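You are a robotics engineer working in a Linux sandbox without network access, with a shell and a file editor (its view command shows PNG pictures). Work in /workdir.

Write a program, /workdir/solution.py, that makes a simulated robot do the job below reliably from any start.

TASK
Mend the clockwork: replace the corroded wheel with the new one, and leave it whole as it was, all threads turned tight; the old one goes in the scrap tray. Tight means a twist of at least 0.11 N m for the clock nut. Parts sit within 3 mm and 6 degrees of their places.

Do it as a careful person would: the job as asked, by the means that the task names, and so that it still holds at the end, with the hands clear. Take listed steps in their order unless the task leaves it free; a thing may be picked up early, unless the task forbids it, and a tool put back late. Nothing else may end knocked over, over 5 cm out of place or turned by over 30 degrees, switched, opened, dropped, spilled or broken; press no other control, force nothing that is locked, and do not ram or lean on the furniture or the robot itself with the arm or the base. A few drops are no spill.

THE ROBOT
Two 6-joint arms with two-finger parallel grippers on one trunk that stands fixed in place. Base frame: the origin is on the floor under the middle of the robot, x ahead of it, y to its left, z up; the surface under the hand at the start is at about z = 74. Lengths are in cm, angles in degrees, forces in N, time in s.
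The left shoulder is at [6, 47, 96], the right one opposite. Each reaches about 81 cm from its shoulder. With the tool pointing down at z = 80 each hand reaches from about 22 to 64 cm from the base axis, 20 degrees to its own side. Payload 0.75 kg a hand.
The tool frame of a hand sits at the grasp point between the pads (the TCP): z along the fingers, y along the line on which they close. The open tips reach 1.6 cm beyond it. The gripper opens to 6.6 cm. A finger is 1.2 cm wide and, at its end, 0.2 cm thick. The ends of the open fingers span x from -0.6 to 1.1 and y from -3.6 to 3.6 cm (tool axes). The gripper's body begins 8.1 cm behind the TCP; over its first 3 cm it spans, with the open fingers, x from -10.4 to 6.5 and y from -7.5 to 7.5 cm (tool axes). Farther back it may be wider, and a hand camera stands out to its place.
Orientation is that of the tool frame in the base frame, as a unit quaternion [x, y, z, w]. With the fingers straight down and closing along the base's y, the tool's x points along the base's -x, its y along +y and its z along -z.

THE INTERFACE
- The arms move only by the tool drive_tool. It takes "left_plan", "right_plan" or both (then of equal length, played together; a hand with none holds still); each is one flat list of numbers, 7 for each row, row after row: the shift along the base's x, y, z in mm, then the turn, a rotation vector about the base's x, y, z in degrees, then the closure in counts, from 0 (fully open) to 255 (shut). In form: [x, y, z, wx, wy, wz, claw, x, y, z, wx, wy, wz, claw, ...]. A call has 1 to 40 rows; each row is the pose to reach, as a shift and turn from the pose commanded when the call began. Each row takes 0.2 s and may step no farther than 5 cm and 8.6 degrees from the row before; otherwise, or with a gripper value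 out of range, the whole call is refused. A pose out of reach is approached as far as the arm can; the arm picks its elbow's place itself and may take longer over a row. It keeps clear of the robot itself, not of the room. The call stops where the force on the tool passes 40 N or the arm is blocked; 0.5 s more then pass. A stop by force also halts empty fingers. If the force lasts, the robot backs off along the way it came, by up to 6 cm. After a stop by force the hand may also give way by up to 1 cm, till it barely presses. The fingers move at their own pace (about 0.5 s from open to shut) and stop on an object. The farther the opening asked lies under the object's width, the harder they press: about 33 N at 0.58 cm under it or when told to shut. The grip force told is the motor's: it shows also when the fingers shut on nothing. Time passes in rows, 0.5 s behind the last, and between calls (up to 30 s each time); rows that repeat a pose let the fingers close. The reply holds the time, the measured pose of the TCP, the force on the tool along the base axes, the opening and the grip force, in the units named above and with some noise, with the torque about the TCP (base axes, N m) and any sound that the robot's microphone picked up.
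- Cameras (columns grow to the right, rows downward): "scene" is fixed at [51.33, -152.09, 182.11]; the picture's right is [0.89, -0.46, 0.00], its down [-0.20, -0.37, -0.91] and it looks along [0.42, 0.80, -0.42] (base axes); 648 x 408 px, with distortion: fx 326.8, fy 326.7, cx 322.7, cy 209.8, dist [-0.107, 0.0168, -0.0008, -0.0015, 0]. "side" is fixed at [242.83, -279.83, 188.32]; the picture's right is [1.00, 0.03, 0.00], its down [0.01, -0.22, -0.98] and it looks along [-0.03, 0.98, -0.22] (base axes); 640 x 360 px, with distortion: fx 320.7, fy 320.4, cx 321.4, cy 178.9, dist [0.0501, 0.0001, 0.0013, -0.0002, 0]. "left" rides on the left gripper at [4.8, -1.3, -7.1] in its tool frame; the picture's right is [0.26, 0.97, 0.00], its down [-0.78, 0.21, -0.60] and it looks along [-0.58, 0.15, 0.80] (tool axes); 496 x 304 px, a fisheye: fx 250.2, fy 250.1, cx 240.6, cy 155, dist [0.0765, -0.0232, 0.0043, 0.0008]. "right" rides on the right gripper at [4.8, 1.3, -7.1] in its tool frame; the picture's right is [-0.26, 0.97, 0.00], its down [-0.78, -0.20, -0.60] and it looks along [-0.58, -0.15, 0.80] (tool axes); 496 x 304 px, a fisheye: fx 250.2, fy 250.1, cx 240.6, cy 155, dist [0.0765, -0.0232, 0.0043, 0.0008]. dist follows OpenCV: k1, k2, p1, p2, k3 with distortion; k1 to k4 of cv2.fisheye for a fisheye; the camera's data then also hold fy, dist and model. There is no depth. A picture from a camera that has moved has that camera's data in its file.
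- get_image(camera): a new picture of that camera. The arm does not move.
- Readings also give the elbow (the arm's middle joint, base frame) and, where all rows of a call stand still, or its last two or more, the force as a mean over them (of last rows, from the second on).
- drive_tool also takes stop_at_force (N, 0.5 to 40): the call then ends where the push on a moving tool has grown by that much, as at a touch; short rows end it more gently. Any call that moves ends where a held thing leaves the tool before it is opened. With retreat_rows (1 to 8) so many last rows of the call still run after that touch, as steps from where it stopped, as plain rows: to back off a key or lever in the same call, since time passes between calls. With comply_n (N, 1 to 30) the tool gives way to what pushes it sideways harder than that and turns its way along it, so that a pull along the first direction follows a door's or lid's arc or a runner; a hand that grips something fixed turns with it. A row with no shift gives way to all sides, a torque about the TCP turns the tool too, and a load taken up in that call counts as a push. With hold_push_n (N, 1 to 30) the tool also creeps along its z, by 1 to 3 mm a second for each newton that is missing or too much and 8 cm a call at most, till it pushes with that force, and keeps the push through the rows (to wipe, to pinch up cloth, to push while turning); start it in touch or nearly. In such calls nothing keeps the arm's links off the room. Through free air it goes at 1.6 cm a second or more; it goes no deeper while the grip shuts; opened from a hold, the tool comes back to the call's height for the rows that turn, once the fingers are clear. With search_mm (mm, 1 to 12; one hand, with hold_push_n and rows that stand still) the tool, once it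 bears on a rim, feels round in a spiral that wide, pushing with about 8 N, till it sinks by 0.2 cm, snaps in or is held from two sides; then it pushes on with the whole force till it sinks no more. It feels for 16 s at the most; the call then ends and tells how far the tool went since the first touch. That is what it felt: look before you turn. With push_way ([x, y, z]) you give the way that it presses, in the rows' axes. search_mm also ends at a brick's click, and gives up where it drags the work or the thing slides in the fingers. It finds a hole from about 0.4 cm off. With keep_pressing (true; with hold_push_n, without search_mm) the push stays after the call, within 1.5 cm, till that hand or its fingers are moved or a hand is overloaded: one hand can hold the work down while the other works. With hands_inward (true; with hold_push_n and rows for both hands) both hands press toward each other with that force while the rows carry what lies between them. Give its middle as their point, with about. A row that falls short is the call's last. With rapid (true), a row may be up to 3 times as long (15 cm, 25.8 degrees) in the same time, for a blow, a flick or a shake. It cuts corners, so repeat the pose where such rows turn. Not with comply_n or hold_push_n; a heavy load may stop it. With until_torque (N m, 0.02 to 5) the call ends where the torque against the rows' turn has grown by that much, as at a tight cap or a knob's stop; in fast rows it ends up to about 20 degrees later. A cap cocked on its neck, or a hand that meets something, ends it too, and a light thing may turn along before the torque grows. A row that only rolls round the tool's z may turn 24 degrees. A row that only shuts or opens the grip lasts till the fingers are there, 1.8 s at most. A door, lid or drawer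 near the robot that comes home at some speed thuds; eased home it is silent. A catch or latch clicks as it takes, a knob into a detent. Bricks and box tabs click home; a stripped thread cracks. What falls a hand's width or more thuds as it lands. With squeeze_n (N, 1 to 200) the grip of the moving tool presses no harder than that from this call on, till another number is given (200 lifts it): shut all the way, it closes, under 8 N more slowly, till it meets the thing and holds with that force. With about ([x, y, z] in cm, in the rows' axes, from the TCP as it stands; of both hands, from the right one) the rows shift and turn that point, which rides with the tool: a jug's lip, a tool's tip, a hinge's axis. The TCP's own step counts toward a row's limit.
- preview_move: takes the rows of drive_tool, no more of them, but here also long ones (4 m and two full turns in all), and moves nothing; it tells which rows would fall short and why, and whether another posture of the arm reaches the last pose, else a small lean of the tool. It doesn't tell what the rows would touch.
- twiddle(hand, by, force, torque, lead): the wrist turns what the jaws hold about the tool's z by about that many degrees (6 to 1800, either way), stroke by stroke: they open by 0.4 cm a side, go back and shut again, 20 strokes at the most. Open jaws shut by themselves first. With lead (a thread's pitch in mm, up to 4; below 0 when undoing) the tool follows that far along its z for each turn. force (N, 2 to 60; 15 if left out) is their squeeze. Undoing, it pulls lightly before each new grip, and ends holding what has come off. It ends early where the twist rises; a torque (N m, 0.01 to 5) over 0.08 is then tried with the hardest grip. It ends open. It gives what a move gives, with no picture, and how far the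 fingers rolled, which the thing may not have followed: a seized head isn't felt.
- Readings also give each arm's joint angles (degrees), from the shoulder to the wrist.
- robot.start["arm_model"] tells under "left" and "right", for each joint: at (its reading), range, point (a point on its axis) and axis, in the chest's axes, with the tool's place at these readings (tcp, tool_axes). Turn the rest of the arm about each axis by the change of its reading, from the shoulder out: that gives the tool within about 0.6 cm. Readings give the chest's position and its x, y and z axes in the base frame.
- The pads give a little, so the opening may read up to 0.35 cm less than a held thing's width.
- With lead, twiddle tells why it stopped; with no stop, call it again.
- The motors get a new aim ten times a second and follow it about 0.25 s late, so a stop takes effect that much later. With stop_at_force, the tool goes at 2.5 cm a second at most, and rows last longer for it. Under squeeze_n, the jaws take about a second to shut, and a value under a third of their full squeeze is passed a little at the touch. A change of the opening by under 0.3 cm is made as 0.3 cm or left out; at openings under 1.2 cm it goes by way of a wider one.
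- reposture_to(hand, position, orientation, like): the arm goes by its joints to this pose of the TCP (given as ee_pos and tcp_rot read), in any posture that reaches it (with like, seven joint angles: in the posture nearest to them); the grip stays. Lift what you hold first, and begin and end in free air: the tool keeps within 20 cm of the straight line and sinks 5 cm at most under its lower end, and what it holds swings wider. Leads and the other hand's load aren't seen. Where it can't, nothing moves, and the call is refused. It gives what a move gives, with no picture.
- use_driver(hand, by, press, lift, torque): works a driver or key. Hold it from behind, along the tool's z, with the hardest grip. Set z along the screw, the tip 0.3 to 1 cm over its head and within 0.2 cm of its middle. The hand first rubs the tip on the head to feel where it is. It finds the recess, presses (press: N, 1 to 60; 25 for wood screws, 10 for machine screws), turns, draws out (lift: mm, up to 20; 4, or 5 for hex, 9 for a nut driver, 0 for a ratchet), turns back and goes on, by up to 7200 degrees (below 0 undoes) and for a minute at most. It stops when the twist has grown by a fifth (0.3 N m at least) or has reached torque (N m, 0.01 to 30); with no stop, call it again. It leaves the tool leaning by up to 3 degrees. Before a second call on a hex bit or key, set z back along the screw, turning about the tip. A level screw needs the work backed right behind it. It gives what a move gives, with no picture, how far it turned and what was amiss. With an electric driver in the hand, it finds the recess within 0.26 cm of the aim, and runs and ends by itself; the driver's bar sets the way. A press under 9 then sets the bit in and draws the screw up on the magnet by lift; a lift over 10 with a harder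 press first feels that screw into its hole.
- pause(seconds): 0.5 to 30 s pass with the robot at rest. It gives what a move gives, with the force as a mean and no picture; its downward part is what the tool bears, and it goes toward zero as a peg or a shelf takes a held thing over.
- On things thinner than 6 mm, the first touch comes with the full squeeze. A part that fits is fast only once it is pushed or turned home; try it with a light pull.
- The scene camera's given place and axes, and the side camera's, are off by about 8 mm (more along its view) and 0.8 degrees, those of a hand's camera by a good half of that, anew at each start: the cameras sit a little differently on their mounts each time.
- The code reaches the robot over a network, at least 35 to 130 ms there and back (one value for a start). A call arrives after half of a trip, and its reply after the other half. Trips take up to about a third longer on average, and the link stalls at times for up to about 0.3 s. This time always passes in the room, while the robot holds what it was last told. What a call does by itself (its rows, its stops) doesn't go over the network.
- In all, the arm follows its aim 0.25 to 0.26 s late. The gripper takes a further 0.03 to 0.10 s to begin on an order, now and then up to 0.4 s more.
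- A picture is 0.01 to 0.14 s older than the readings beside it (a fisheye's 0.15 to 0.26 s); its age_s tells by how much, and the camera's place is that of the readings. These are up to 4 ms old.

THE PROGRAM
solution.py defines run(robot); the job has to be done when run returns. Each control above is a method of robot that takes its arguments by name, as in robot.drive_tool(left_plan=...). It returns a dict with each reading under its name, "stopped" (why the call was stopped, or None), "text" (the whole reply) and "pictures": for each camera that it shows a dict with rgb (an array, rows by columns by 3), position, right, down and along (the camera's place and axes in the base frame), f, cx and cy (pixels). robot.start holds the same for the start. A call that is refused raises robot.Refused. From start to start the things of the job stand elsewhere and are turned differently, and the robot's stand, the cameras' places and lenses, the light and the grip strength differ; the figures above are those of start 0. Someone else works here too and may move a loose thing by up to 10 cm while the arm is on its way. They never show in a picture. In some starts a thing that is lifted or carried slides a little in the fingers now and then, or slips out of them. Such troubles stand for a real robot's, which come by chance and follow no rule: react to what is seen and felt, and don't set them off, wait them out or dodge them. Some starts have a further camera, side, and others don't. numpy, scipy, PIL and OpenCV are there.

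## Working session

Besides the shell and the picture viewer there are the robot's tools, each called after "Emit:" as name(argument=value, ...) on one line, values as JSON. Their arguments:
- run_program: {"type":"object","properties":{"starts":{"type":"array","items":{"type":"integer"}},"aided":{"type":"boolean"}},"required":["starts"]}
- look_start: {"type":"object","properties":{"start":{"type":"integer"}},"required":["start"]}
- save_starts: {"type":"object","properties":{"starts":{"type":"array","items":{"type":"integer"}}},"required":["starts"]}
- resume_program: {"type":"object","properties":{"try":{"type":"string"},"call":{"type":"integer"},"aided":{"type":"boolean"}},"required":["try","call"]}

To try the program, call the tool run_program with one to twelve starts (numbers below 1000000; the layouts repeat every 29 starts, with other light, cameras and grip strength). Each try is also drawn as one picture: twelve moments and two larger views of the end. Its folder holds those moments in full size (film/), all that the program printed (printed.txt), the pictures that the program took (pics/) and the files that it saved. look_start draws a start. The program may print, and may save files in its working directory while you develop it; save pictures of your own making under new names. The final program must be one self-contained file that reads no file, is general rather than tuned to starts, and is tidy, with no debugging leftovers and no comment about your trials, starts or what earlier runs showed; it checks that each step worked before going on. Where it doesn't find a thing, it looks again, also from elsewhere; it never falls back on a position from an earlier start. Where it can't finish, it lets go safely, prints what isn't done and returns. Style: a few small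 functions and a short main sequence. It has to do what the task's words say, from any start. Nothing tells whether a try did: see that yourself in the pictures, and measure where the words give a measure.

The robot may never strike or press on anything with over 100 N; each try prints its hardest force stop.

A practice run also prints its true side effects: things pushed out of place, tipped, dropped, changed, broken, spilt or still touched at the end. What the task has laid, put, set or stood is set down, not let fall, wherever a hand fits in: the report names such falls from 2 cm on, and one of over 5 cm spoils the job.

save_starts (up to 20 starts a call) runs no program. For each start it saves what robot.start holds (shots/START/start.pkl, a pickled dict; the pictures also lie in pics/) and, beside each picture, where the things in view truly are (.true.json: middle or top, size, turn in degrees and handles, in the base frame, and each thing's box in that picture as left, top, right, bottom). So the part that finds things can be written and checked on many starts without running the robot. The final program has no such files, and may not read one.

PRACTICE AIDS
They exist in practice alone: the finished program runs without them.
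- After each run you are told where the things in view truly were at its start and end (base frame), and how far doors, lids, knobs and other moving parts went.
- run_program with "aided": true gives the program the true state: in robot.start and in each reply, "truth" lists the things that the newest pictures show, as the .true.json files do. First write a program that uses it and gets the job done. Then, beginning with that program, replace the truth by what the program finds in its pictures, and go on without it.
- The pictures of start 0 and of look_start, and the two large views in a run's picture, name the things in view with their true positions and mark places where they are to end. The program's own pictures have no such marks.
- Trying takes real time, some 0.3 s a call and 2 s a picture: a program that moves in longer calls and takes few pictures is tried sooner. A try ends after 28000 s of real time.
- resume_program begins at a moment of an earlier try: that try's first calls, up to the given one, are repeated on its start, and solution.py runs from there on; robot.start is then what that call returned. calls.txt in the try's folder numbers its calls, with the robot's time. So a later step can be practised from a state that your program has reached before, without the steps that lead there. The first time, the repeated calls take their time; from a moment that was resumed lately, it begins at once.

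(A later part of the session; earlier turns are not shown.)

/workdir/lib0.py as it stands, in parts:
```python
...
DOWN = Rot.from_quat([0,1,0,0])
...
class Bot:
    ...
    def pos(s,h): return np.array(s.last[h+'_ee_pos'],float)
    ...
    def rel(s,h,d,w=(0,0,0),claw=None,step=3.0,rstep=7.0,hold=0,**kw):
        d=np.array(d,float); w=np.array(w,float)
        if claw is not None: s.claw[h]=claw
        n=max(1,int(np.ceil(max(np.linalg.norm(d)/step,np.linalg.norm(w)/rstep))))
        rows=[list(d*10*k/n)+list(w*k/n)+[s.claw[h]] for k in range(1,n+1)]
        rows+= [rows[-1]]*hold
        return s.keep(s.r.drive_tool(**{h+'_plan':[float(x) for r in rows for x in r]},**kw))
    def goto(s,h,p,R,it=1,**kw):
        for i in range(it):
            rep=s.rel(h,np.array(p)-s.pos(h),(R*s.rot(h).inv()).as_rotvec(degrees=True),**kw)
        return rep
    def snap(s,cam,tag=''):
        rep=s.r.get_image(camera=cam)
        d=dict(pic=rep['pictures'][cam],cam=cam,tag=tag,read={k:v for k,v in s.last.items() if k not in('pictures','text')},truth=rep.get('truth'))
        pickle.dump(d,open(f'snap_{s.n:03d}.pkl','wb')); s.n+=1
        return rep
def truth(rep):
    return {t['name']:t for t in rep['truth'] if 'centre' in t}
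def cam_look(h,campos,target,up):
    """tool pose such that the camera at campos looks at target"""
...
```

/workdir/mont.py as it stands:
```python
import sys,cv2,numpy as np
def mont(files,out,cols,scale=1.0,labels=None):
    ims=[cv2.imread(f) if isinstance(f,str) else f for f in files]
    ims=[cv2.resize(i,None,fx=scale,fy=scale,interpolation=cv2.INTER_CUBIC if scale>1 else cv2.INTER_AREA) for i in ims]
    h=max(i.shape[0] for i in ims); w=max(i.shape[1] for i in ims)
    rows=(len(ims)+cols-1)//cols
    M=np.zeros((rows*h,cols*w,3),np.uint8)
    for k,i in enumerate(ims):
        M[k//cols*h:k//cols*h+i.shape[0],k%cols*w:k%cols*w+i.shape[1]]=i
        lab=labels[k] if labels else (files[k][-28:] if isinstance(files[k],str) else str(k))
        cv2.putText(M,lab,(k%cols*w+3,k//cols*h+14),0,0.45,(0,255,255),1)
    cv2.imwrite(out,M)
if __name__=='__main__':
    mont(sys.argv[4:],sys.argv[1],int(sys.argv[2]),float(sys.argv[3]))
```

View /workdir/v/m1.png

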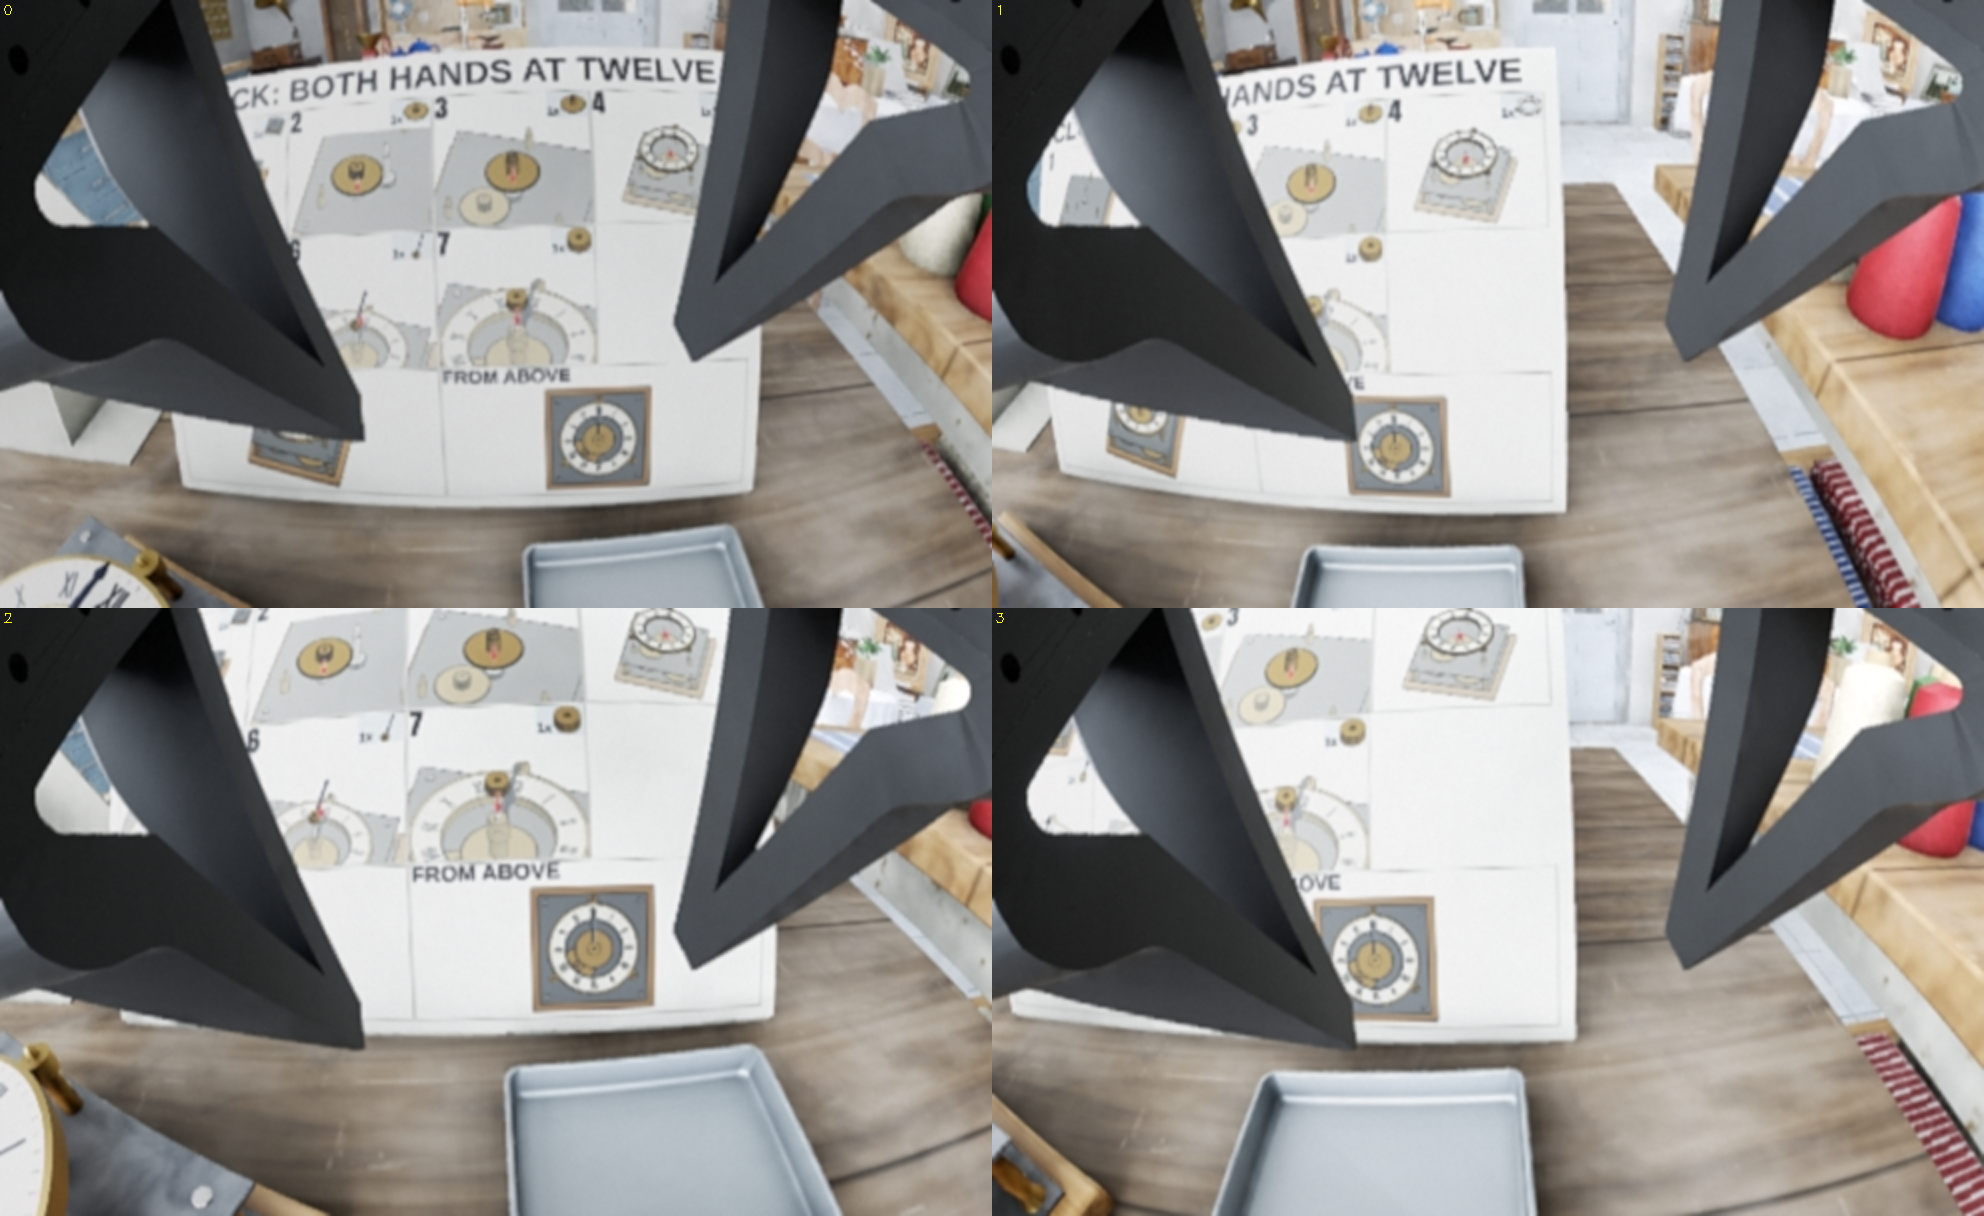

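View /workdir/v/m2.png

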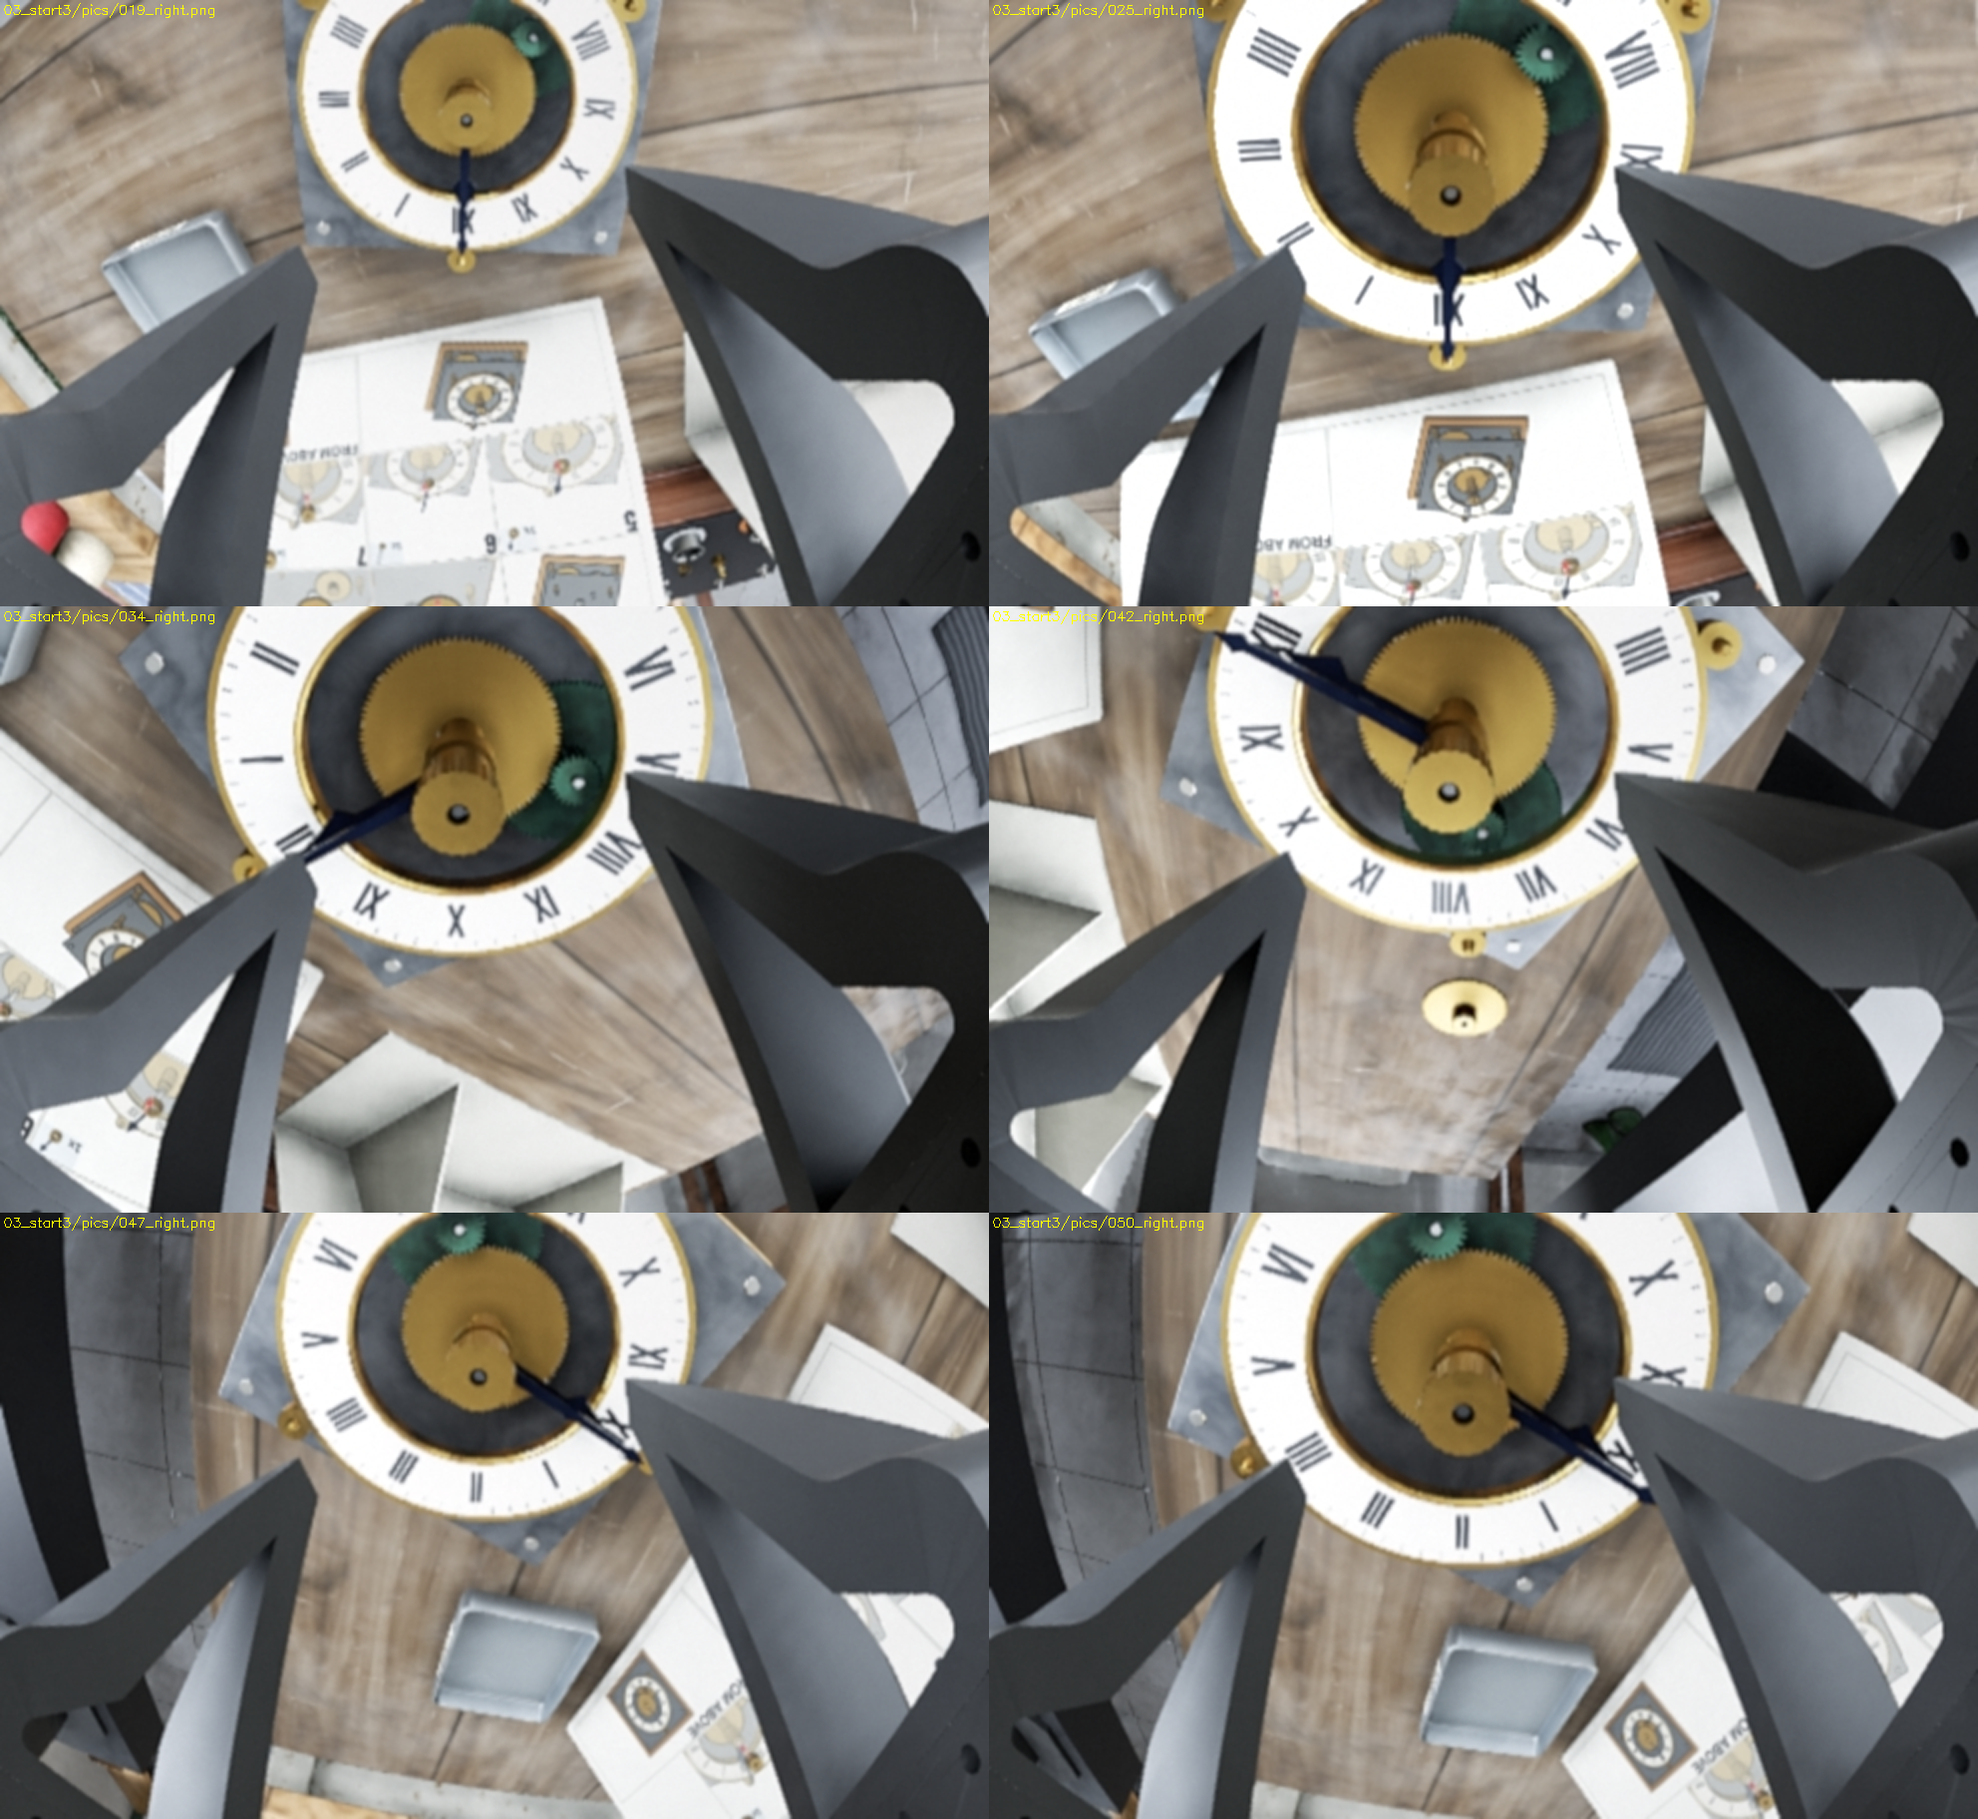

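```bash
cd /workdir; python3 - <<'E'
import pickle,numpy as np
for s in range(0,29,3):
    d=pickle.load(open(f'shots/{s}/start.pkl','rb'))
    for h in ('left','right'):
        p=d['pictures'][h]
        from scipy.spatial.transform import Rotation as Rot
        R=Rot.from_quat(d[h+'_tcp_rot']).inv()
        print(s,h,p['f'],p['fy'],p['cx'],p['cy'],p['dist'],p['rgb'].shape,R.apply(p['position']-d[h+'_ee_pos']).round(2),R.apply(p['along']).round(3),R.apply(p['right']).round(3))
E
cat > vis.py <<'E'
import numpy as np, cv2, pickle, glob
from scipy.spatial.transform import Rotation as Rot
def project(pic,P):
    P=np.asarray(P,float)
    r=np.hypot(P[...,0],P[...,1])+1e-12; th=np.arctan2(r,P[...,2]); k=pic['dist']; t2=th*th
    s=th*(1+t2*(k[0]+t2*(k[1]+t2*(k[2]+t2*k[3]))))/r
    return np.stack([pic['cx']+pic['f']*s*P[...,0],pic['cy']+pic['fy']*s*P[...,1]],-1)
def rays(pic,uv):
    uv=np.asarray(uv,float)
    x=(uv[...,0]-pic['cx'])/pic['f']; y=(uv[...,1]-pic['cy'])/pic['fy']; d=np.hypot(x,y)+1e-12; th=d.copy(); k=pic['dist']
    for i in range(12):
        t2=th*th; th=d/(1+t2*(k[0]+t2*(k[1]+t2*(k[2]+t2*k[3]))))
    return np.stack([np.sin(th)*x/d,np.sin(th)*y/d,np.cos(th)],-1)
def T_of(R,p):
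    T=np.eye(4); T[:3,:3]=R.as_matrix() if isinstance(R,Rot) else R; T[:3,3]=p; return T
def camT(pic):
    return T_of(Rot.from_matrix(np.array([pic['right'],pic['down'],pic['along']]).T),pic['position'])
def ap(T,P): return np.asarray(P,float)@T[:3,:3].T+T[:3,3]
inv=np.linalg.inv
def dT(x): return T_of(Rot.from_rotvec(x[3:]),x[:3])
def ortho(pic,T,z,half=12,ppc=30,c=(0,0)):
    """T: object->cam"""
    g=(np.arange(2*half*ppc)+.5)/ppc-half
    X,Y=np.meshgrid(g+c[0],-g+c[1])
    uv=project(pic,ap(T,np.stack([X,Y,0*X+z],-1))).astype(np.float32)
    return cv2.remap(pic['rgb'],uv[...,0],uv[...,1],cv2.INTER_CUBIC)
def load(f): return pickle.load(open(f,'rb'))
E
python3 - <<'E'
from vis import *
from mont import mont
C=T_of(Rot.from_euler('z',-108,degrees=True),[43,-9.1,74])
ims=[]
for n in range(4,13):
    d=load(f'runs/003_start3/snap_{n:03d}.pkl'); pic=d['pic']
    o=ortho(pic,inv(camT(pic))@C,9.7,12,25)[...,::-1].copy()
    cv2.circle(o,(300,300),200,(0,0,255),1); cv2.line(o,(300,0),(300,600),(0,0,255))
    ims.append(o)
mont(ims,'v/m1.png',3,1)
E
```

```text
0 left 250.2 250.1 240.6 155.0 [ 0.0765 -0.0232  0.0043  0.0008] (304, 496, 3) [ 4.69 -1.38 -7.15] [-0.577  0.151  0.803] [0.255 0.967 0.001]
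0 right 250.2 250.1 240.6 155.0 [ 0.0765 -0.0232  0.0043  0.0008] (304, 496, 3) [ 4.74  1.23 -7.06] [-0.576 -0.154  0.803] [-0.258  0.966  0.001]
3 left 250.2 250.1 240.6 155.0 [ 0.0765 -0.0232  0.0043  0.0008] (304, 496, 3) [ 4.69 -1.41 -7.14] [-0.576  0.154  0.803] [ 0.256  0.967 -0.002]
3 right 250.2 250.1 240.6 155.0 [ 0.0765 -0.0232  0.0043  0.0008] (304, 496, 3) [ 4.77  1.25 -7.07] [-0.577 -0.153  0.802] [-0.256  0.967 -0.   ]
6 left 250.2 250.1 240.6 155.0 [ 0.0765 -0.0232  0.0043  0.0008] (304, 496, 3) [ 4.69 -1.41 -7.14] [-0.578  0.153  0.801] [ 0.255  0.967 -0.   ]
6 right 250.2 250.1 240.6 155.0 [ 0.0765 -0.0232  0.0043  0.0008] (304, 496, 3) [ 4.79  1.22 -7.05] [-0.578 -0.153  0.801] [-0.257  0.967 -0.   ]
9 left 250.2 250.1 240.6 155.0 [ 0.0765 -0.0232  0.0043  0.0008] (304, 496, 3) [ 4.68 -1.41 -7.16] [-0.576  0.152  0.803] [0.258 0.966 0.002]
9 right 250.2 250.1 240.6 155.0 [ 0.0765 -0.0232  0.0043  0.0008] (304, 496, 3) [ 4.78  1.21 -7.07] [-0.576 -0.153  0.803] [-0.256  0.967  0.   ]
12 left 250.2 250.1 240.6 155.0 [ 0.0765 -0.0232  0.0043  0.0008] (304, 496, 3) [ 4.69 -1.41 -7.13] [-0.577  0.154  0.802] [ 0.256  0.967 -0.001]
12 right 250.2 250.1 240.6 155.0 [ 0.0765 -0.0232  0.0043  0.0008] (304, 496, 3) [ 4.78  1.24 -7.05] [-0.578 -0.151  0.802] [-0.255  0.967 -0.001]
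15 left 250.2 250.1 240.6 155.0 [ 0.0765 -0.0232  0.0043  0.0008] (304, 496, 3) [ 4.68 -1.4  -7.16] [-0.577  0.154  0.802] [ 0.256  0.967 -0.001]
15 right 250.2 250.1 240.6 155.0 [ 0.0765 -0.0232  0.0043  0.0008] (304, 496, 3) [ 4.75  1.23 -7.05] [-0.576 -0.151  0.803] [-0.256  0.967 -0.002]
18 left 250.2 250.1 240.6 155.0 [ 0.0765 -0.0232  0.0043  0.0008] (304, 496, 3) [ 4.68 -1.39 -7.16] [-0.577  0.15   0.803] [0.254 0.967 0.001]
18 right 250.2 250.1 240.6 155.0 [ 0.0765 -0.0232  0.0043  0.0008] (304, 496, 3) [ 4.74  1.27 -7.07] [-0.577 -0.155  0.802] [-0.257  0.966  0.001]
21 left 250.2 250.1 240.6 155.0 [ 0.0765 -0.0232  0.0043  0.0008] (304, 496, 3) [ 4.69 -1.39 -7.14] [-0.577  0.152  0.802] [0.256 0.967 0.002]
21 right 250.2 250.1 240.6 155.0 [ 0.0765 -0.0232  0.0043  0.0008] (304, 496, 3) [ 4.77  1.24 -7.04] [-0.578 -0.152  0.802] [-0.257  0.967 -0.001]
24 left 250.2 250.1 240.6 155.0 [ 0.0765 -0.0232  0.0043  0.0008] (304, 496, 3) [ 4.67 -1.42 -7.14] [-0.576  0.152  0.803] [0.257 0.966 0.001]
24 right 250.2 250.1 240.6 155.0 [ 0.0765 -0.0232  0.0043  0.0008] (304, 496, 3) [ 4.74  1.24 -7.1 ] [-0.576 -0.152  0.803] [-0.254  0.967  0.001]
27 left 250.2 250.1 240.6 155.0 [ 0.0765 -0.0232  0.0043  0.0008] (304, 496, 3) [ 4.71 -1.42 -7.16] [-0.576  0.152  0.803] [0.258 0.966 0.002]
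27 right 250.2 250.1 240.6 155.0 [ 0.0765 -0.0232  0.0043  0.0008] (304, 496, 3) [ 4.73  1.22 -7.07] [-0.576 -0.152  0.803] [-0.255  0.967 -0.   ]
```

View /workdir/v/m1.png

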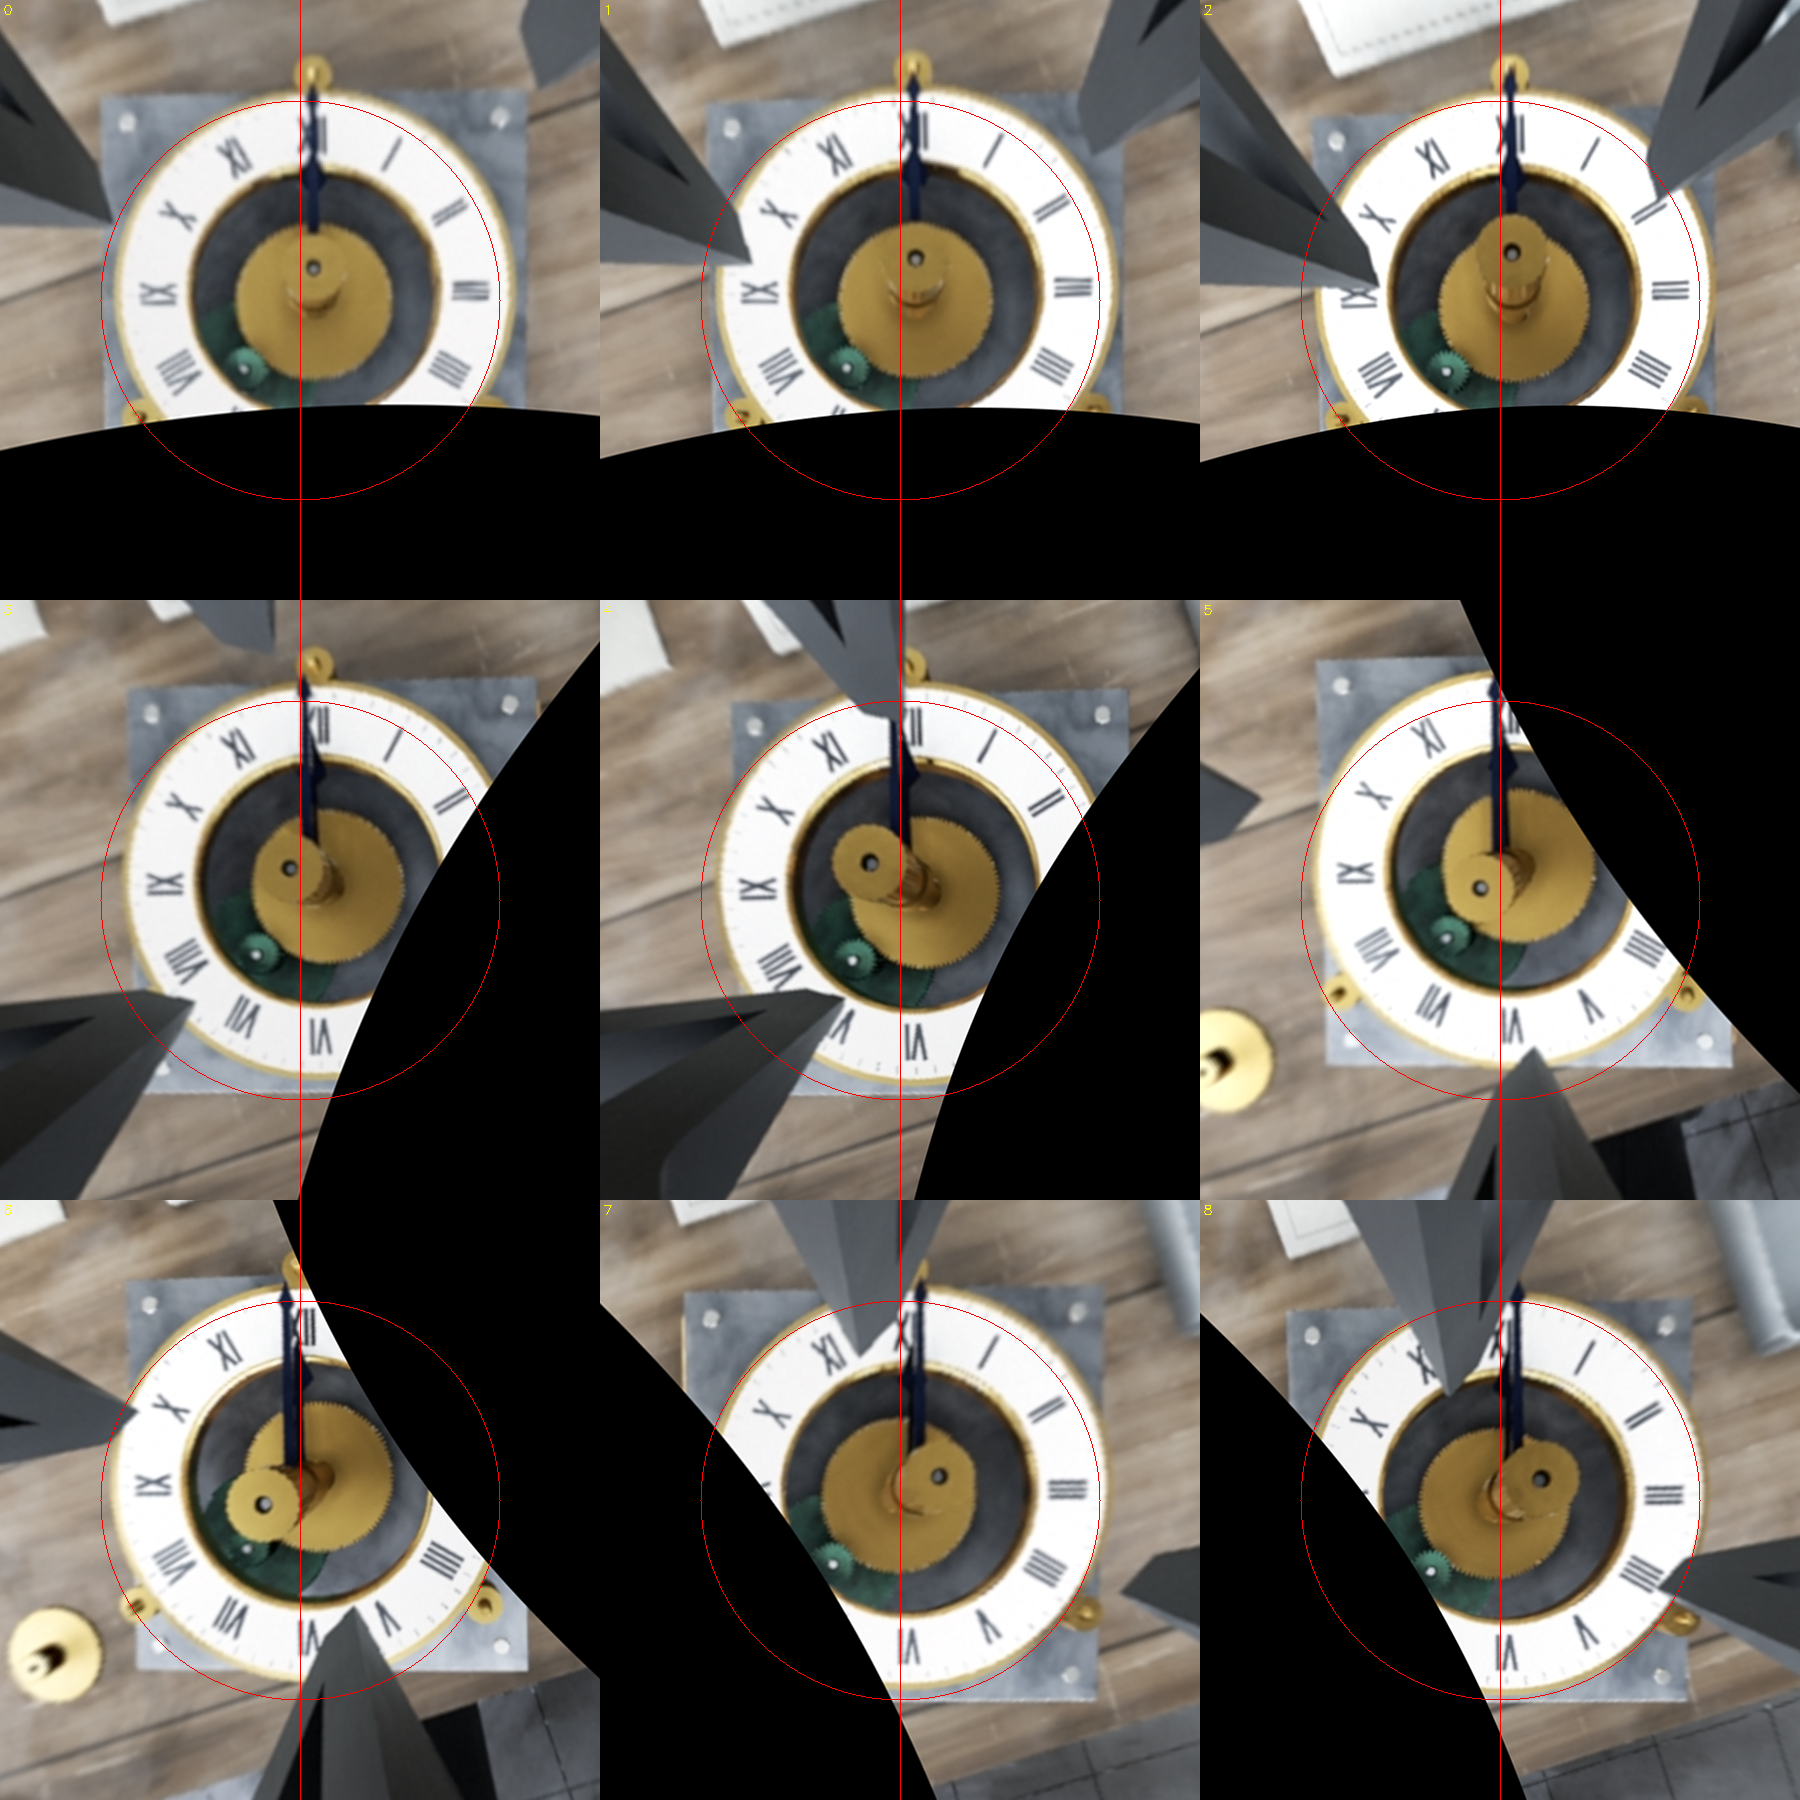

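```bash
cd /workdir; cat > solution.py <<'E'
import sys; sys.path.insert(0,'/workdir')
from lib0 import *
def run(robot):
    b=Bot(robot)
    T=truth(robot.start)
    c=np.array(T['clock movement']['centre'])
    b.rel('left',[-5,25,3])
    tgt=np.array([c[0],c[1],83.0])
    for az,el,d in [(0,55,20),(0,35,20),(0,18,22),(0,5,25),(40,5,25),(40,20,22),(40,40,18),(80,40,18),(80,18,22),(80,60,16),(-25,60,16),(-25,30,20)]:
        a,e=np.radians([az,el])
        cam=tgt-d*np.array([np.cos(a)*np.cos(e),np.sin(a)*np.cos(e),-np.sin(e)])
        p,R=cam_look('right',cam,tgt+[0,0,d*0.2],[0,0,1])
        rep=b.goto('right',p,R,it=2,hold=1); print(p.round(1),b.pos('right'),rep['stopped'])
        b.snap('right',f'side {az} {el}')
    b.rel('right',[0,0,10])
    b.goto('right',[40,-25,100],DOWN)
    # fingers before the leaflet
    p,R=cam_look('right',np.array([50,-25,97.]),[70,-25,88],[0,0,1])
    b.goto('right',p,R)
    for cl in (0,60,120,180,220,255,0):
        rep=b.rel('right',[0,0,0],claw=cl,hold=3); print(cl,rep['right_gripper_width'])
        b.snap('right',f'finger {cl}')
    b.goto('right',[40,-6,102],DOWN,it=2)
    for cam in ([40,14,103.],[27,8,103.]):
        p,R=cam_look('left',np.array(cam),[40,-6,106],[0,0,1])
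        rep=b.goto('left',p,R,it=2,hold=1); print(p,b.pos('left'),rep['stopped'])
        b.snap('left','other')
E
```

```text
(no output)
```

Emit:
run_program(starts=[3], aided=true)

```text
start 3: the program ran to its end; ended at 61 s after 62 calls; force stops 0; side effects: none; picture: runs/004_start3/film.png
truly, at the start (base frame, cm): clock movement middle [43.0, -9.1, 80.8], turned -108.0 degrees; hour wheel middle [43.0, -9.1, 83.3], turned -108.0 degrees; new wheel middle [37.1, 14.3, 74.9], turned -37.0 degrees; dial ring middle [43.6, -9.3, 83.2], turned -108.0 degrees; minute hand middle [46.1, -10.1, 85.8], turned -108.0 degrees; hour hand middle [45.2, -9.8, 84.7], turned -108.0 degrees; clock nut middle [43.0, -9.1, 87.1], turned -108.0 degrees; corroded wheel middle [41.1, -5.4, 81.7], turned -108.0 degrees; scrap tray top [52.0, -36.0, 74.4], turned -90.0 degrees; scrap tray middle [52.0, -36.0, 75.2], turned -90.0 degrees
truly, at the end (base frame, cm): clock movement middle [43.0, -9.1, 80.8], turned -108.0 degrees; hour wheel middle [43.0, -9.1, 83.3], turned -108.0 degrees; new wheel middle [37.1, 14.3, 74.9], turned -37.0 degrees; dial ring middle [43.6, -9.3, 83.2], turned -108.0 degrees; minute hand middle [46.1, -10.1, 85.8], turned -108.0 degrees; hour hand middle [45.2, -9.8, 84.7], turned -108.0 degrees; clock nut middle [43.0, -9.1, 87.1], turned -108.0 degrees; corroded wheel middle [41.1, -5.4, 81.7], turned -108.0 degrees; scrap tray top [52.0, -36.0, 74.4], turned -90.0 degrees; leaflet middle [71.3, -25.0, 87.3], turned -92.0 degrees; scrap tray middle [52.0, -36.0, 75.2], turned -90.0 degrees
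[37.2 -9.2 92.8] [37.39 -9.1  92.81] None
[34.4 -9.2 90.6] [34.22 -8.98 90.69] None
[30.7 -9.2 88.5] [30.76 -9.35 88.43] None
[26.7 -9.2 85.9] [26.71 -9.15 85.86] None
[ 30.6 -19.6  85.9] [ 30.45 -19.65  85.81] None
[ 33.7 -17.   89. ] [ 33.77 -16.95  88.9 ] None
[ 38.1 -13.3  90. ] [ 34.17 -16.62  89.37] None
[ 41.9 -15.4  90. ] [ 34.65 -16.49  89.57] None
[ 40.9 -21.3  88.5] [ 35.32 -16.6   89.83] None
[ 42.5 -12.1  89.8] [ 35.31 -16.6   89.79] None
[40.2 -7.9 89.8] [40.19 -7.9  89.35] None
[34.6 -5.3 89.9] [34.92 -5.38 90.08] None
0 6.59
60 5.0
120 3.51
180 1.89
220 1.0
255 0.0
0 6.59
[ 40.05629532   5.39119643 104.01258676] [ 40.26   5.53 103.75] None
[ 32.89425434   1.73507383 104.07166496] [ 35.19   2.47 103.85] None
```

```bash
cd /workdir; cat > sm.py <<'E'
import sys,pickle,cv2
from mont import mont
run=sys.argv[1]; cols=int(sys.argv[2]); sc=float(sys.argv[3]); flip='f' in sys.argv
ns=[int(a) for a in sys.argv[4:] if a!='f']
ds=[pickle.load(open(f'{run}/snap_{n:03d}.pkl','rb')) for n in ns]
mont([(d['pic']['rgb'][::-1,::-1,::-1] if flip else d['pic']['rgb'][...,::-1]).copy() for d in ds],'v/m1.png',cols,sc,[f"{n} {d['tag']}" for n,d in zip(ns,ds)])
E
python3 sm.py runs/004_start3 2 2 0 1 2 3 4 5 f; cp v/m1.png v/m2.png; python3 sm.py runs/004_start3 2 2 12 14 16 17 19 20
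python3 - <<'E'
from vis import *
for n in range(12):
    d=load(f'runs/004_start3/snap_{n:03d}.pkl'); print(n,d['read']['right_joint angles'])
E
```

```text
0 [52.2, 26.5, 0.0, 78.0, -4.8, 71.5, 39.2]
1 [63.8, 19.7, 0.0, 98.3, -32.4, 52.8, 66.6]
2 [74.8, 21.2, 0.0, 109.8, -60.8, 53.7, 100.9]
3 [84.8, 28.5, 0.0, 113.4, -73.6, 63.7, 122.1]
4 [55.0, 9.4, 0.0, 153.0, -161.3, 42.4, 159.3]
5 [50.9, 2.6, 0.0, 135.9, -106.2, 7.7, 100.0]
6 [50.6, 2.6, 0.0, 134.1, -85.9, 7.1, 79.1]
7 [49.0, 2.7, 0.0, 132.7, -62.0, 5.3, 52.0]
8 [46.7, 2.8, 0.0, 132.6, -56.4, 1.8, 43.3]
9 [46.7, 2.9, 0.0, 132.6, -55.9, 1.8, 42.9]
10 [48.8, 37.4, 0.0, 65.9, 0.1, 77.3, 59.5]
11 [68.0, 34.5, 0.0, 76.5, -35.8, 74.2, 90.3]
```

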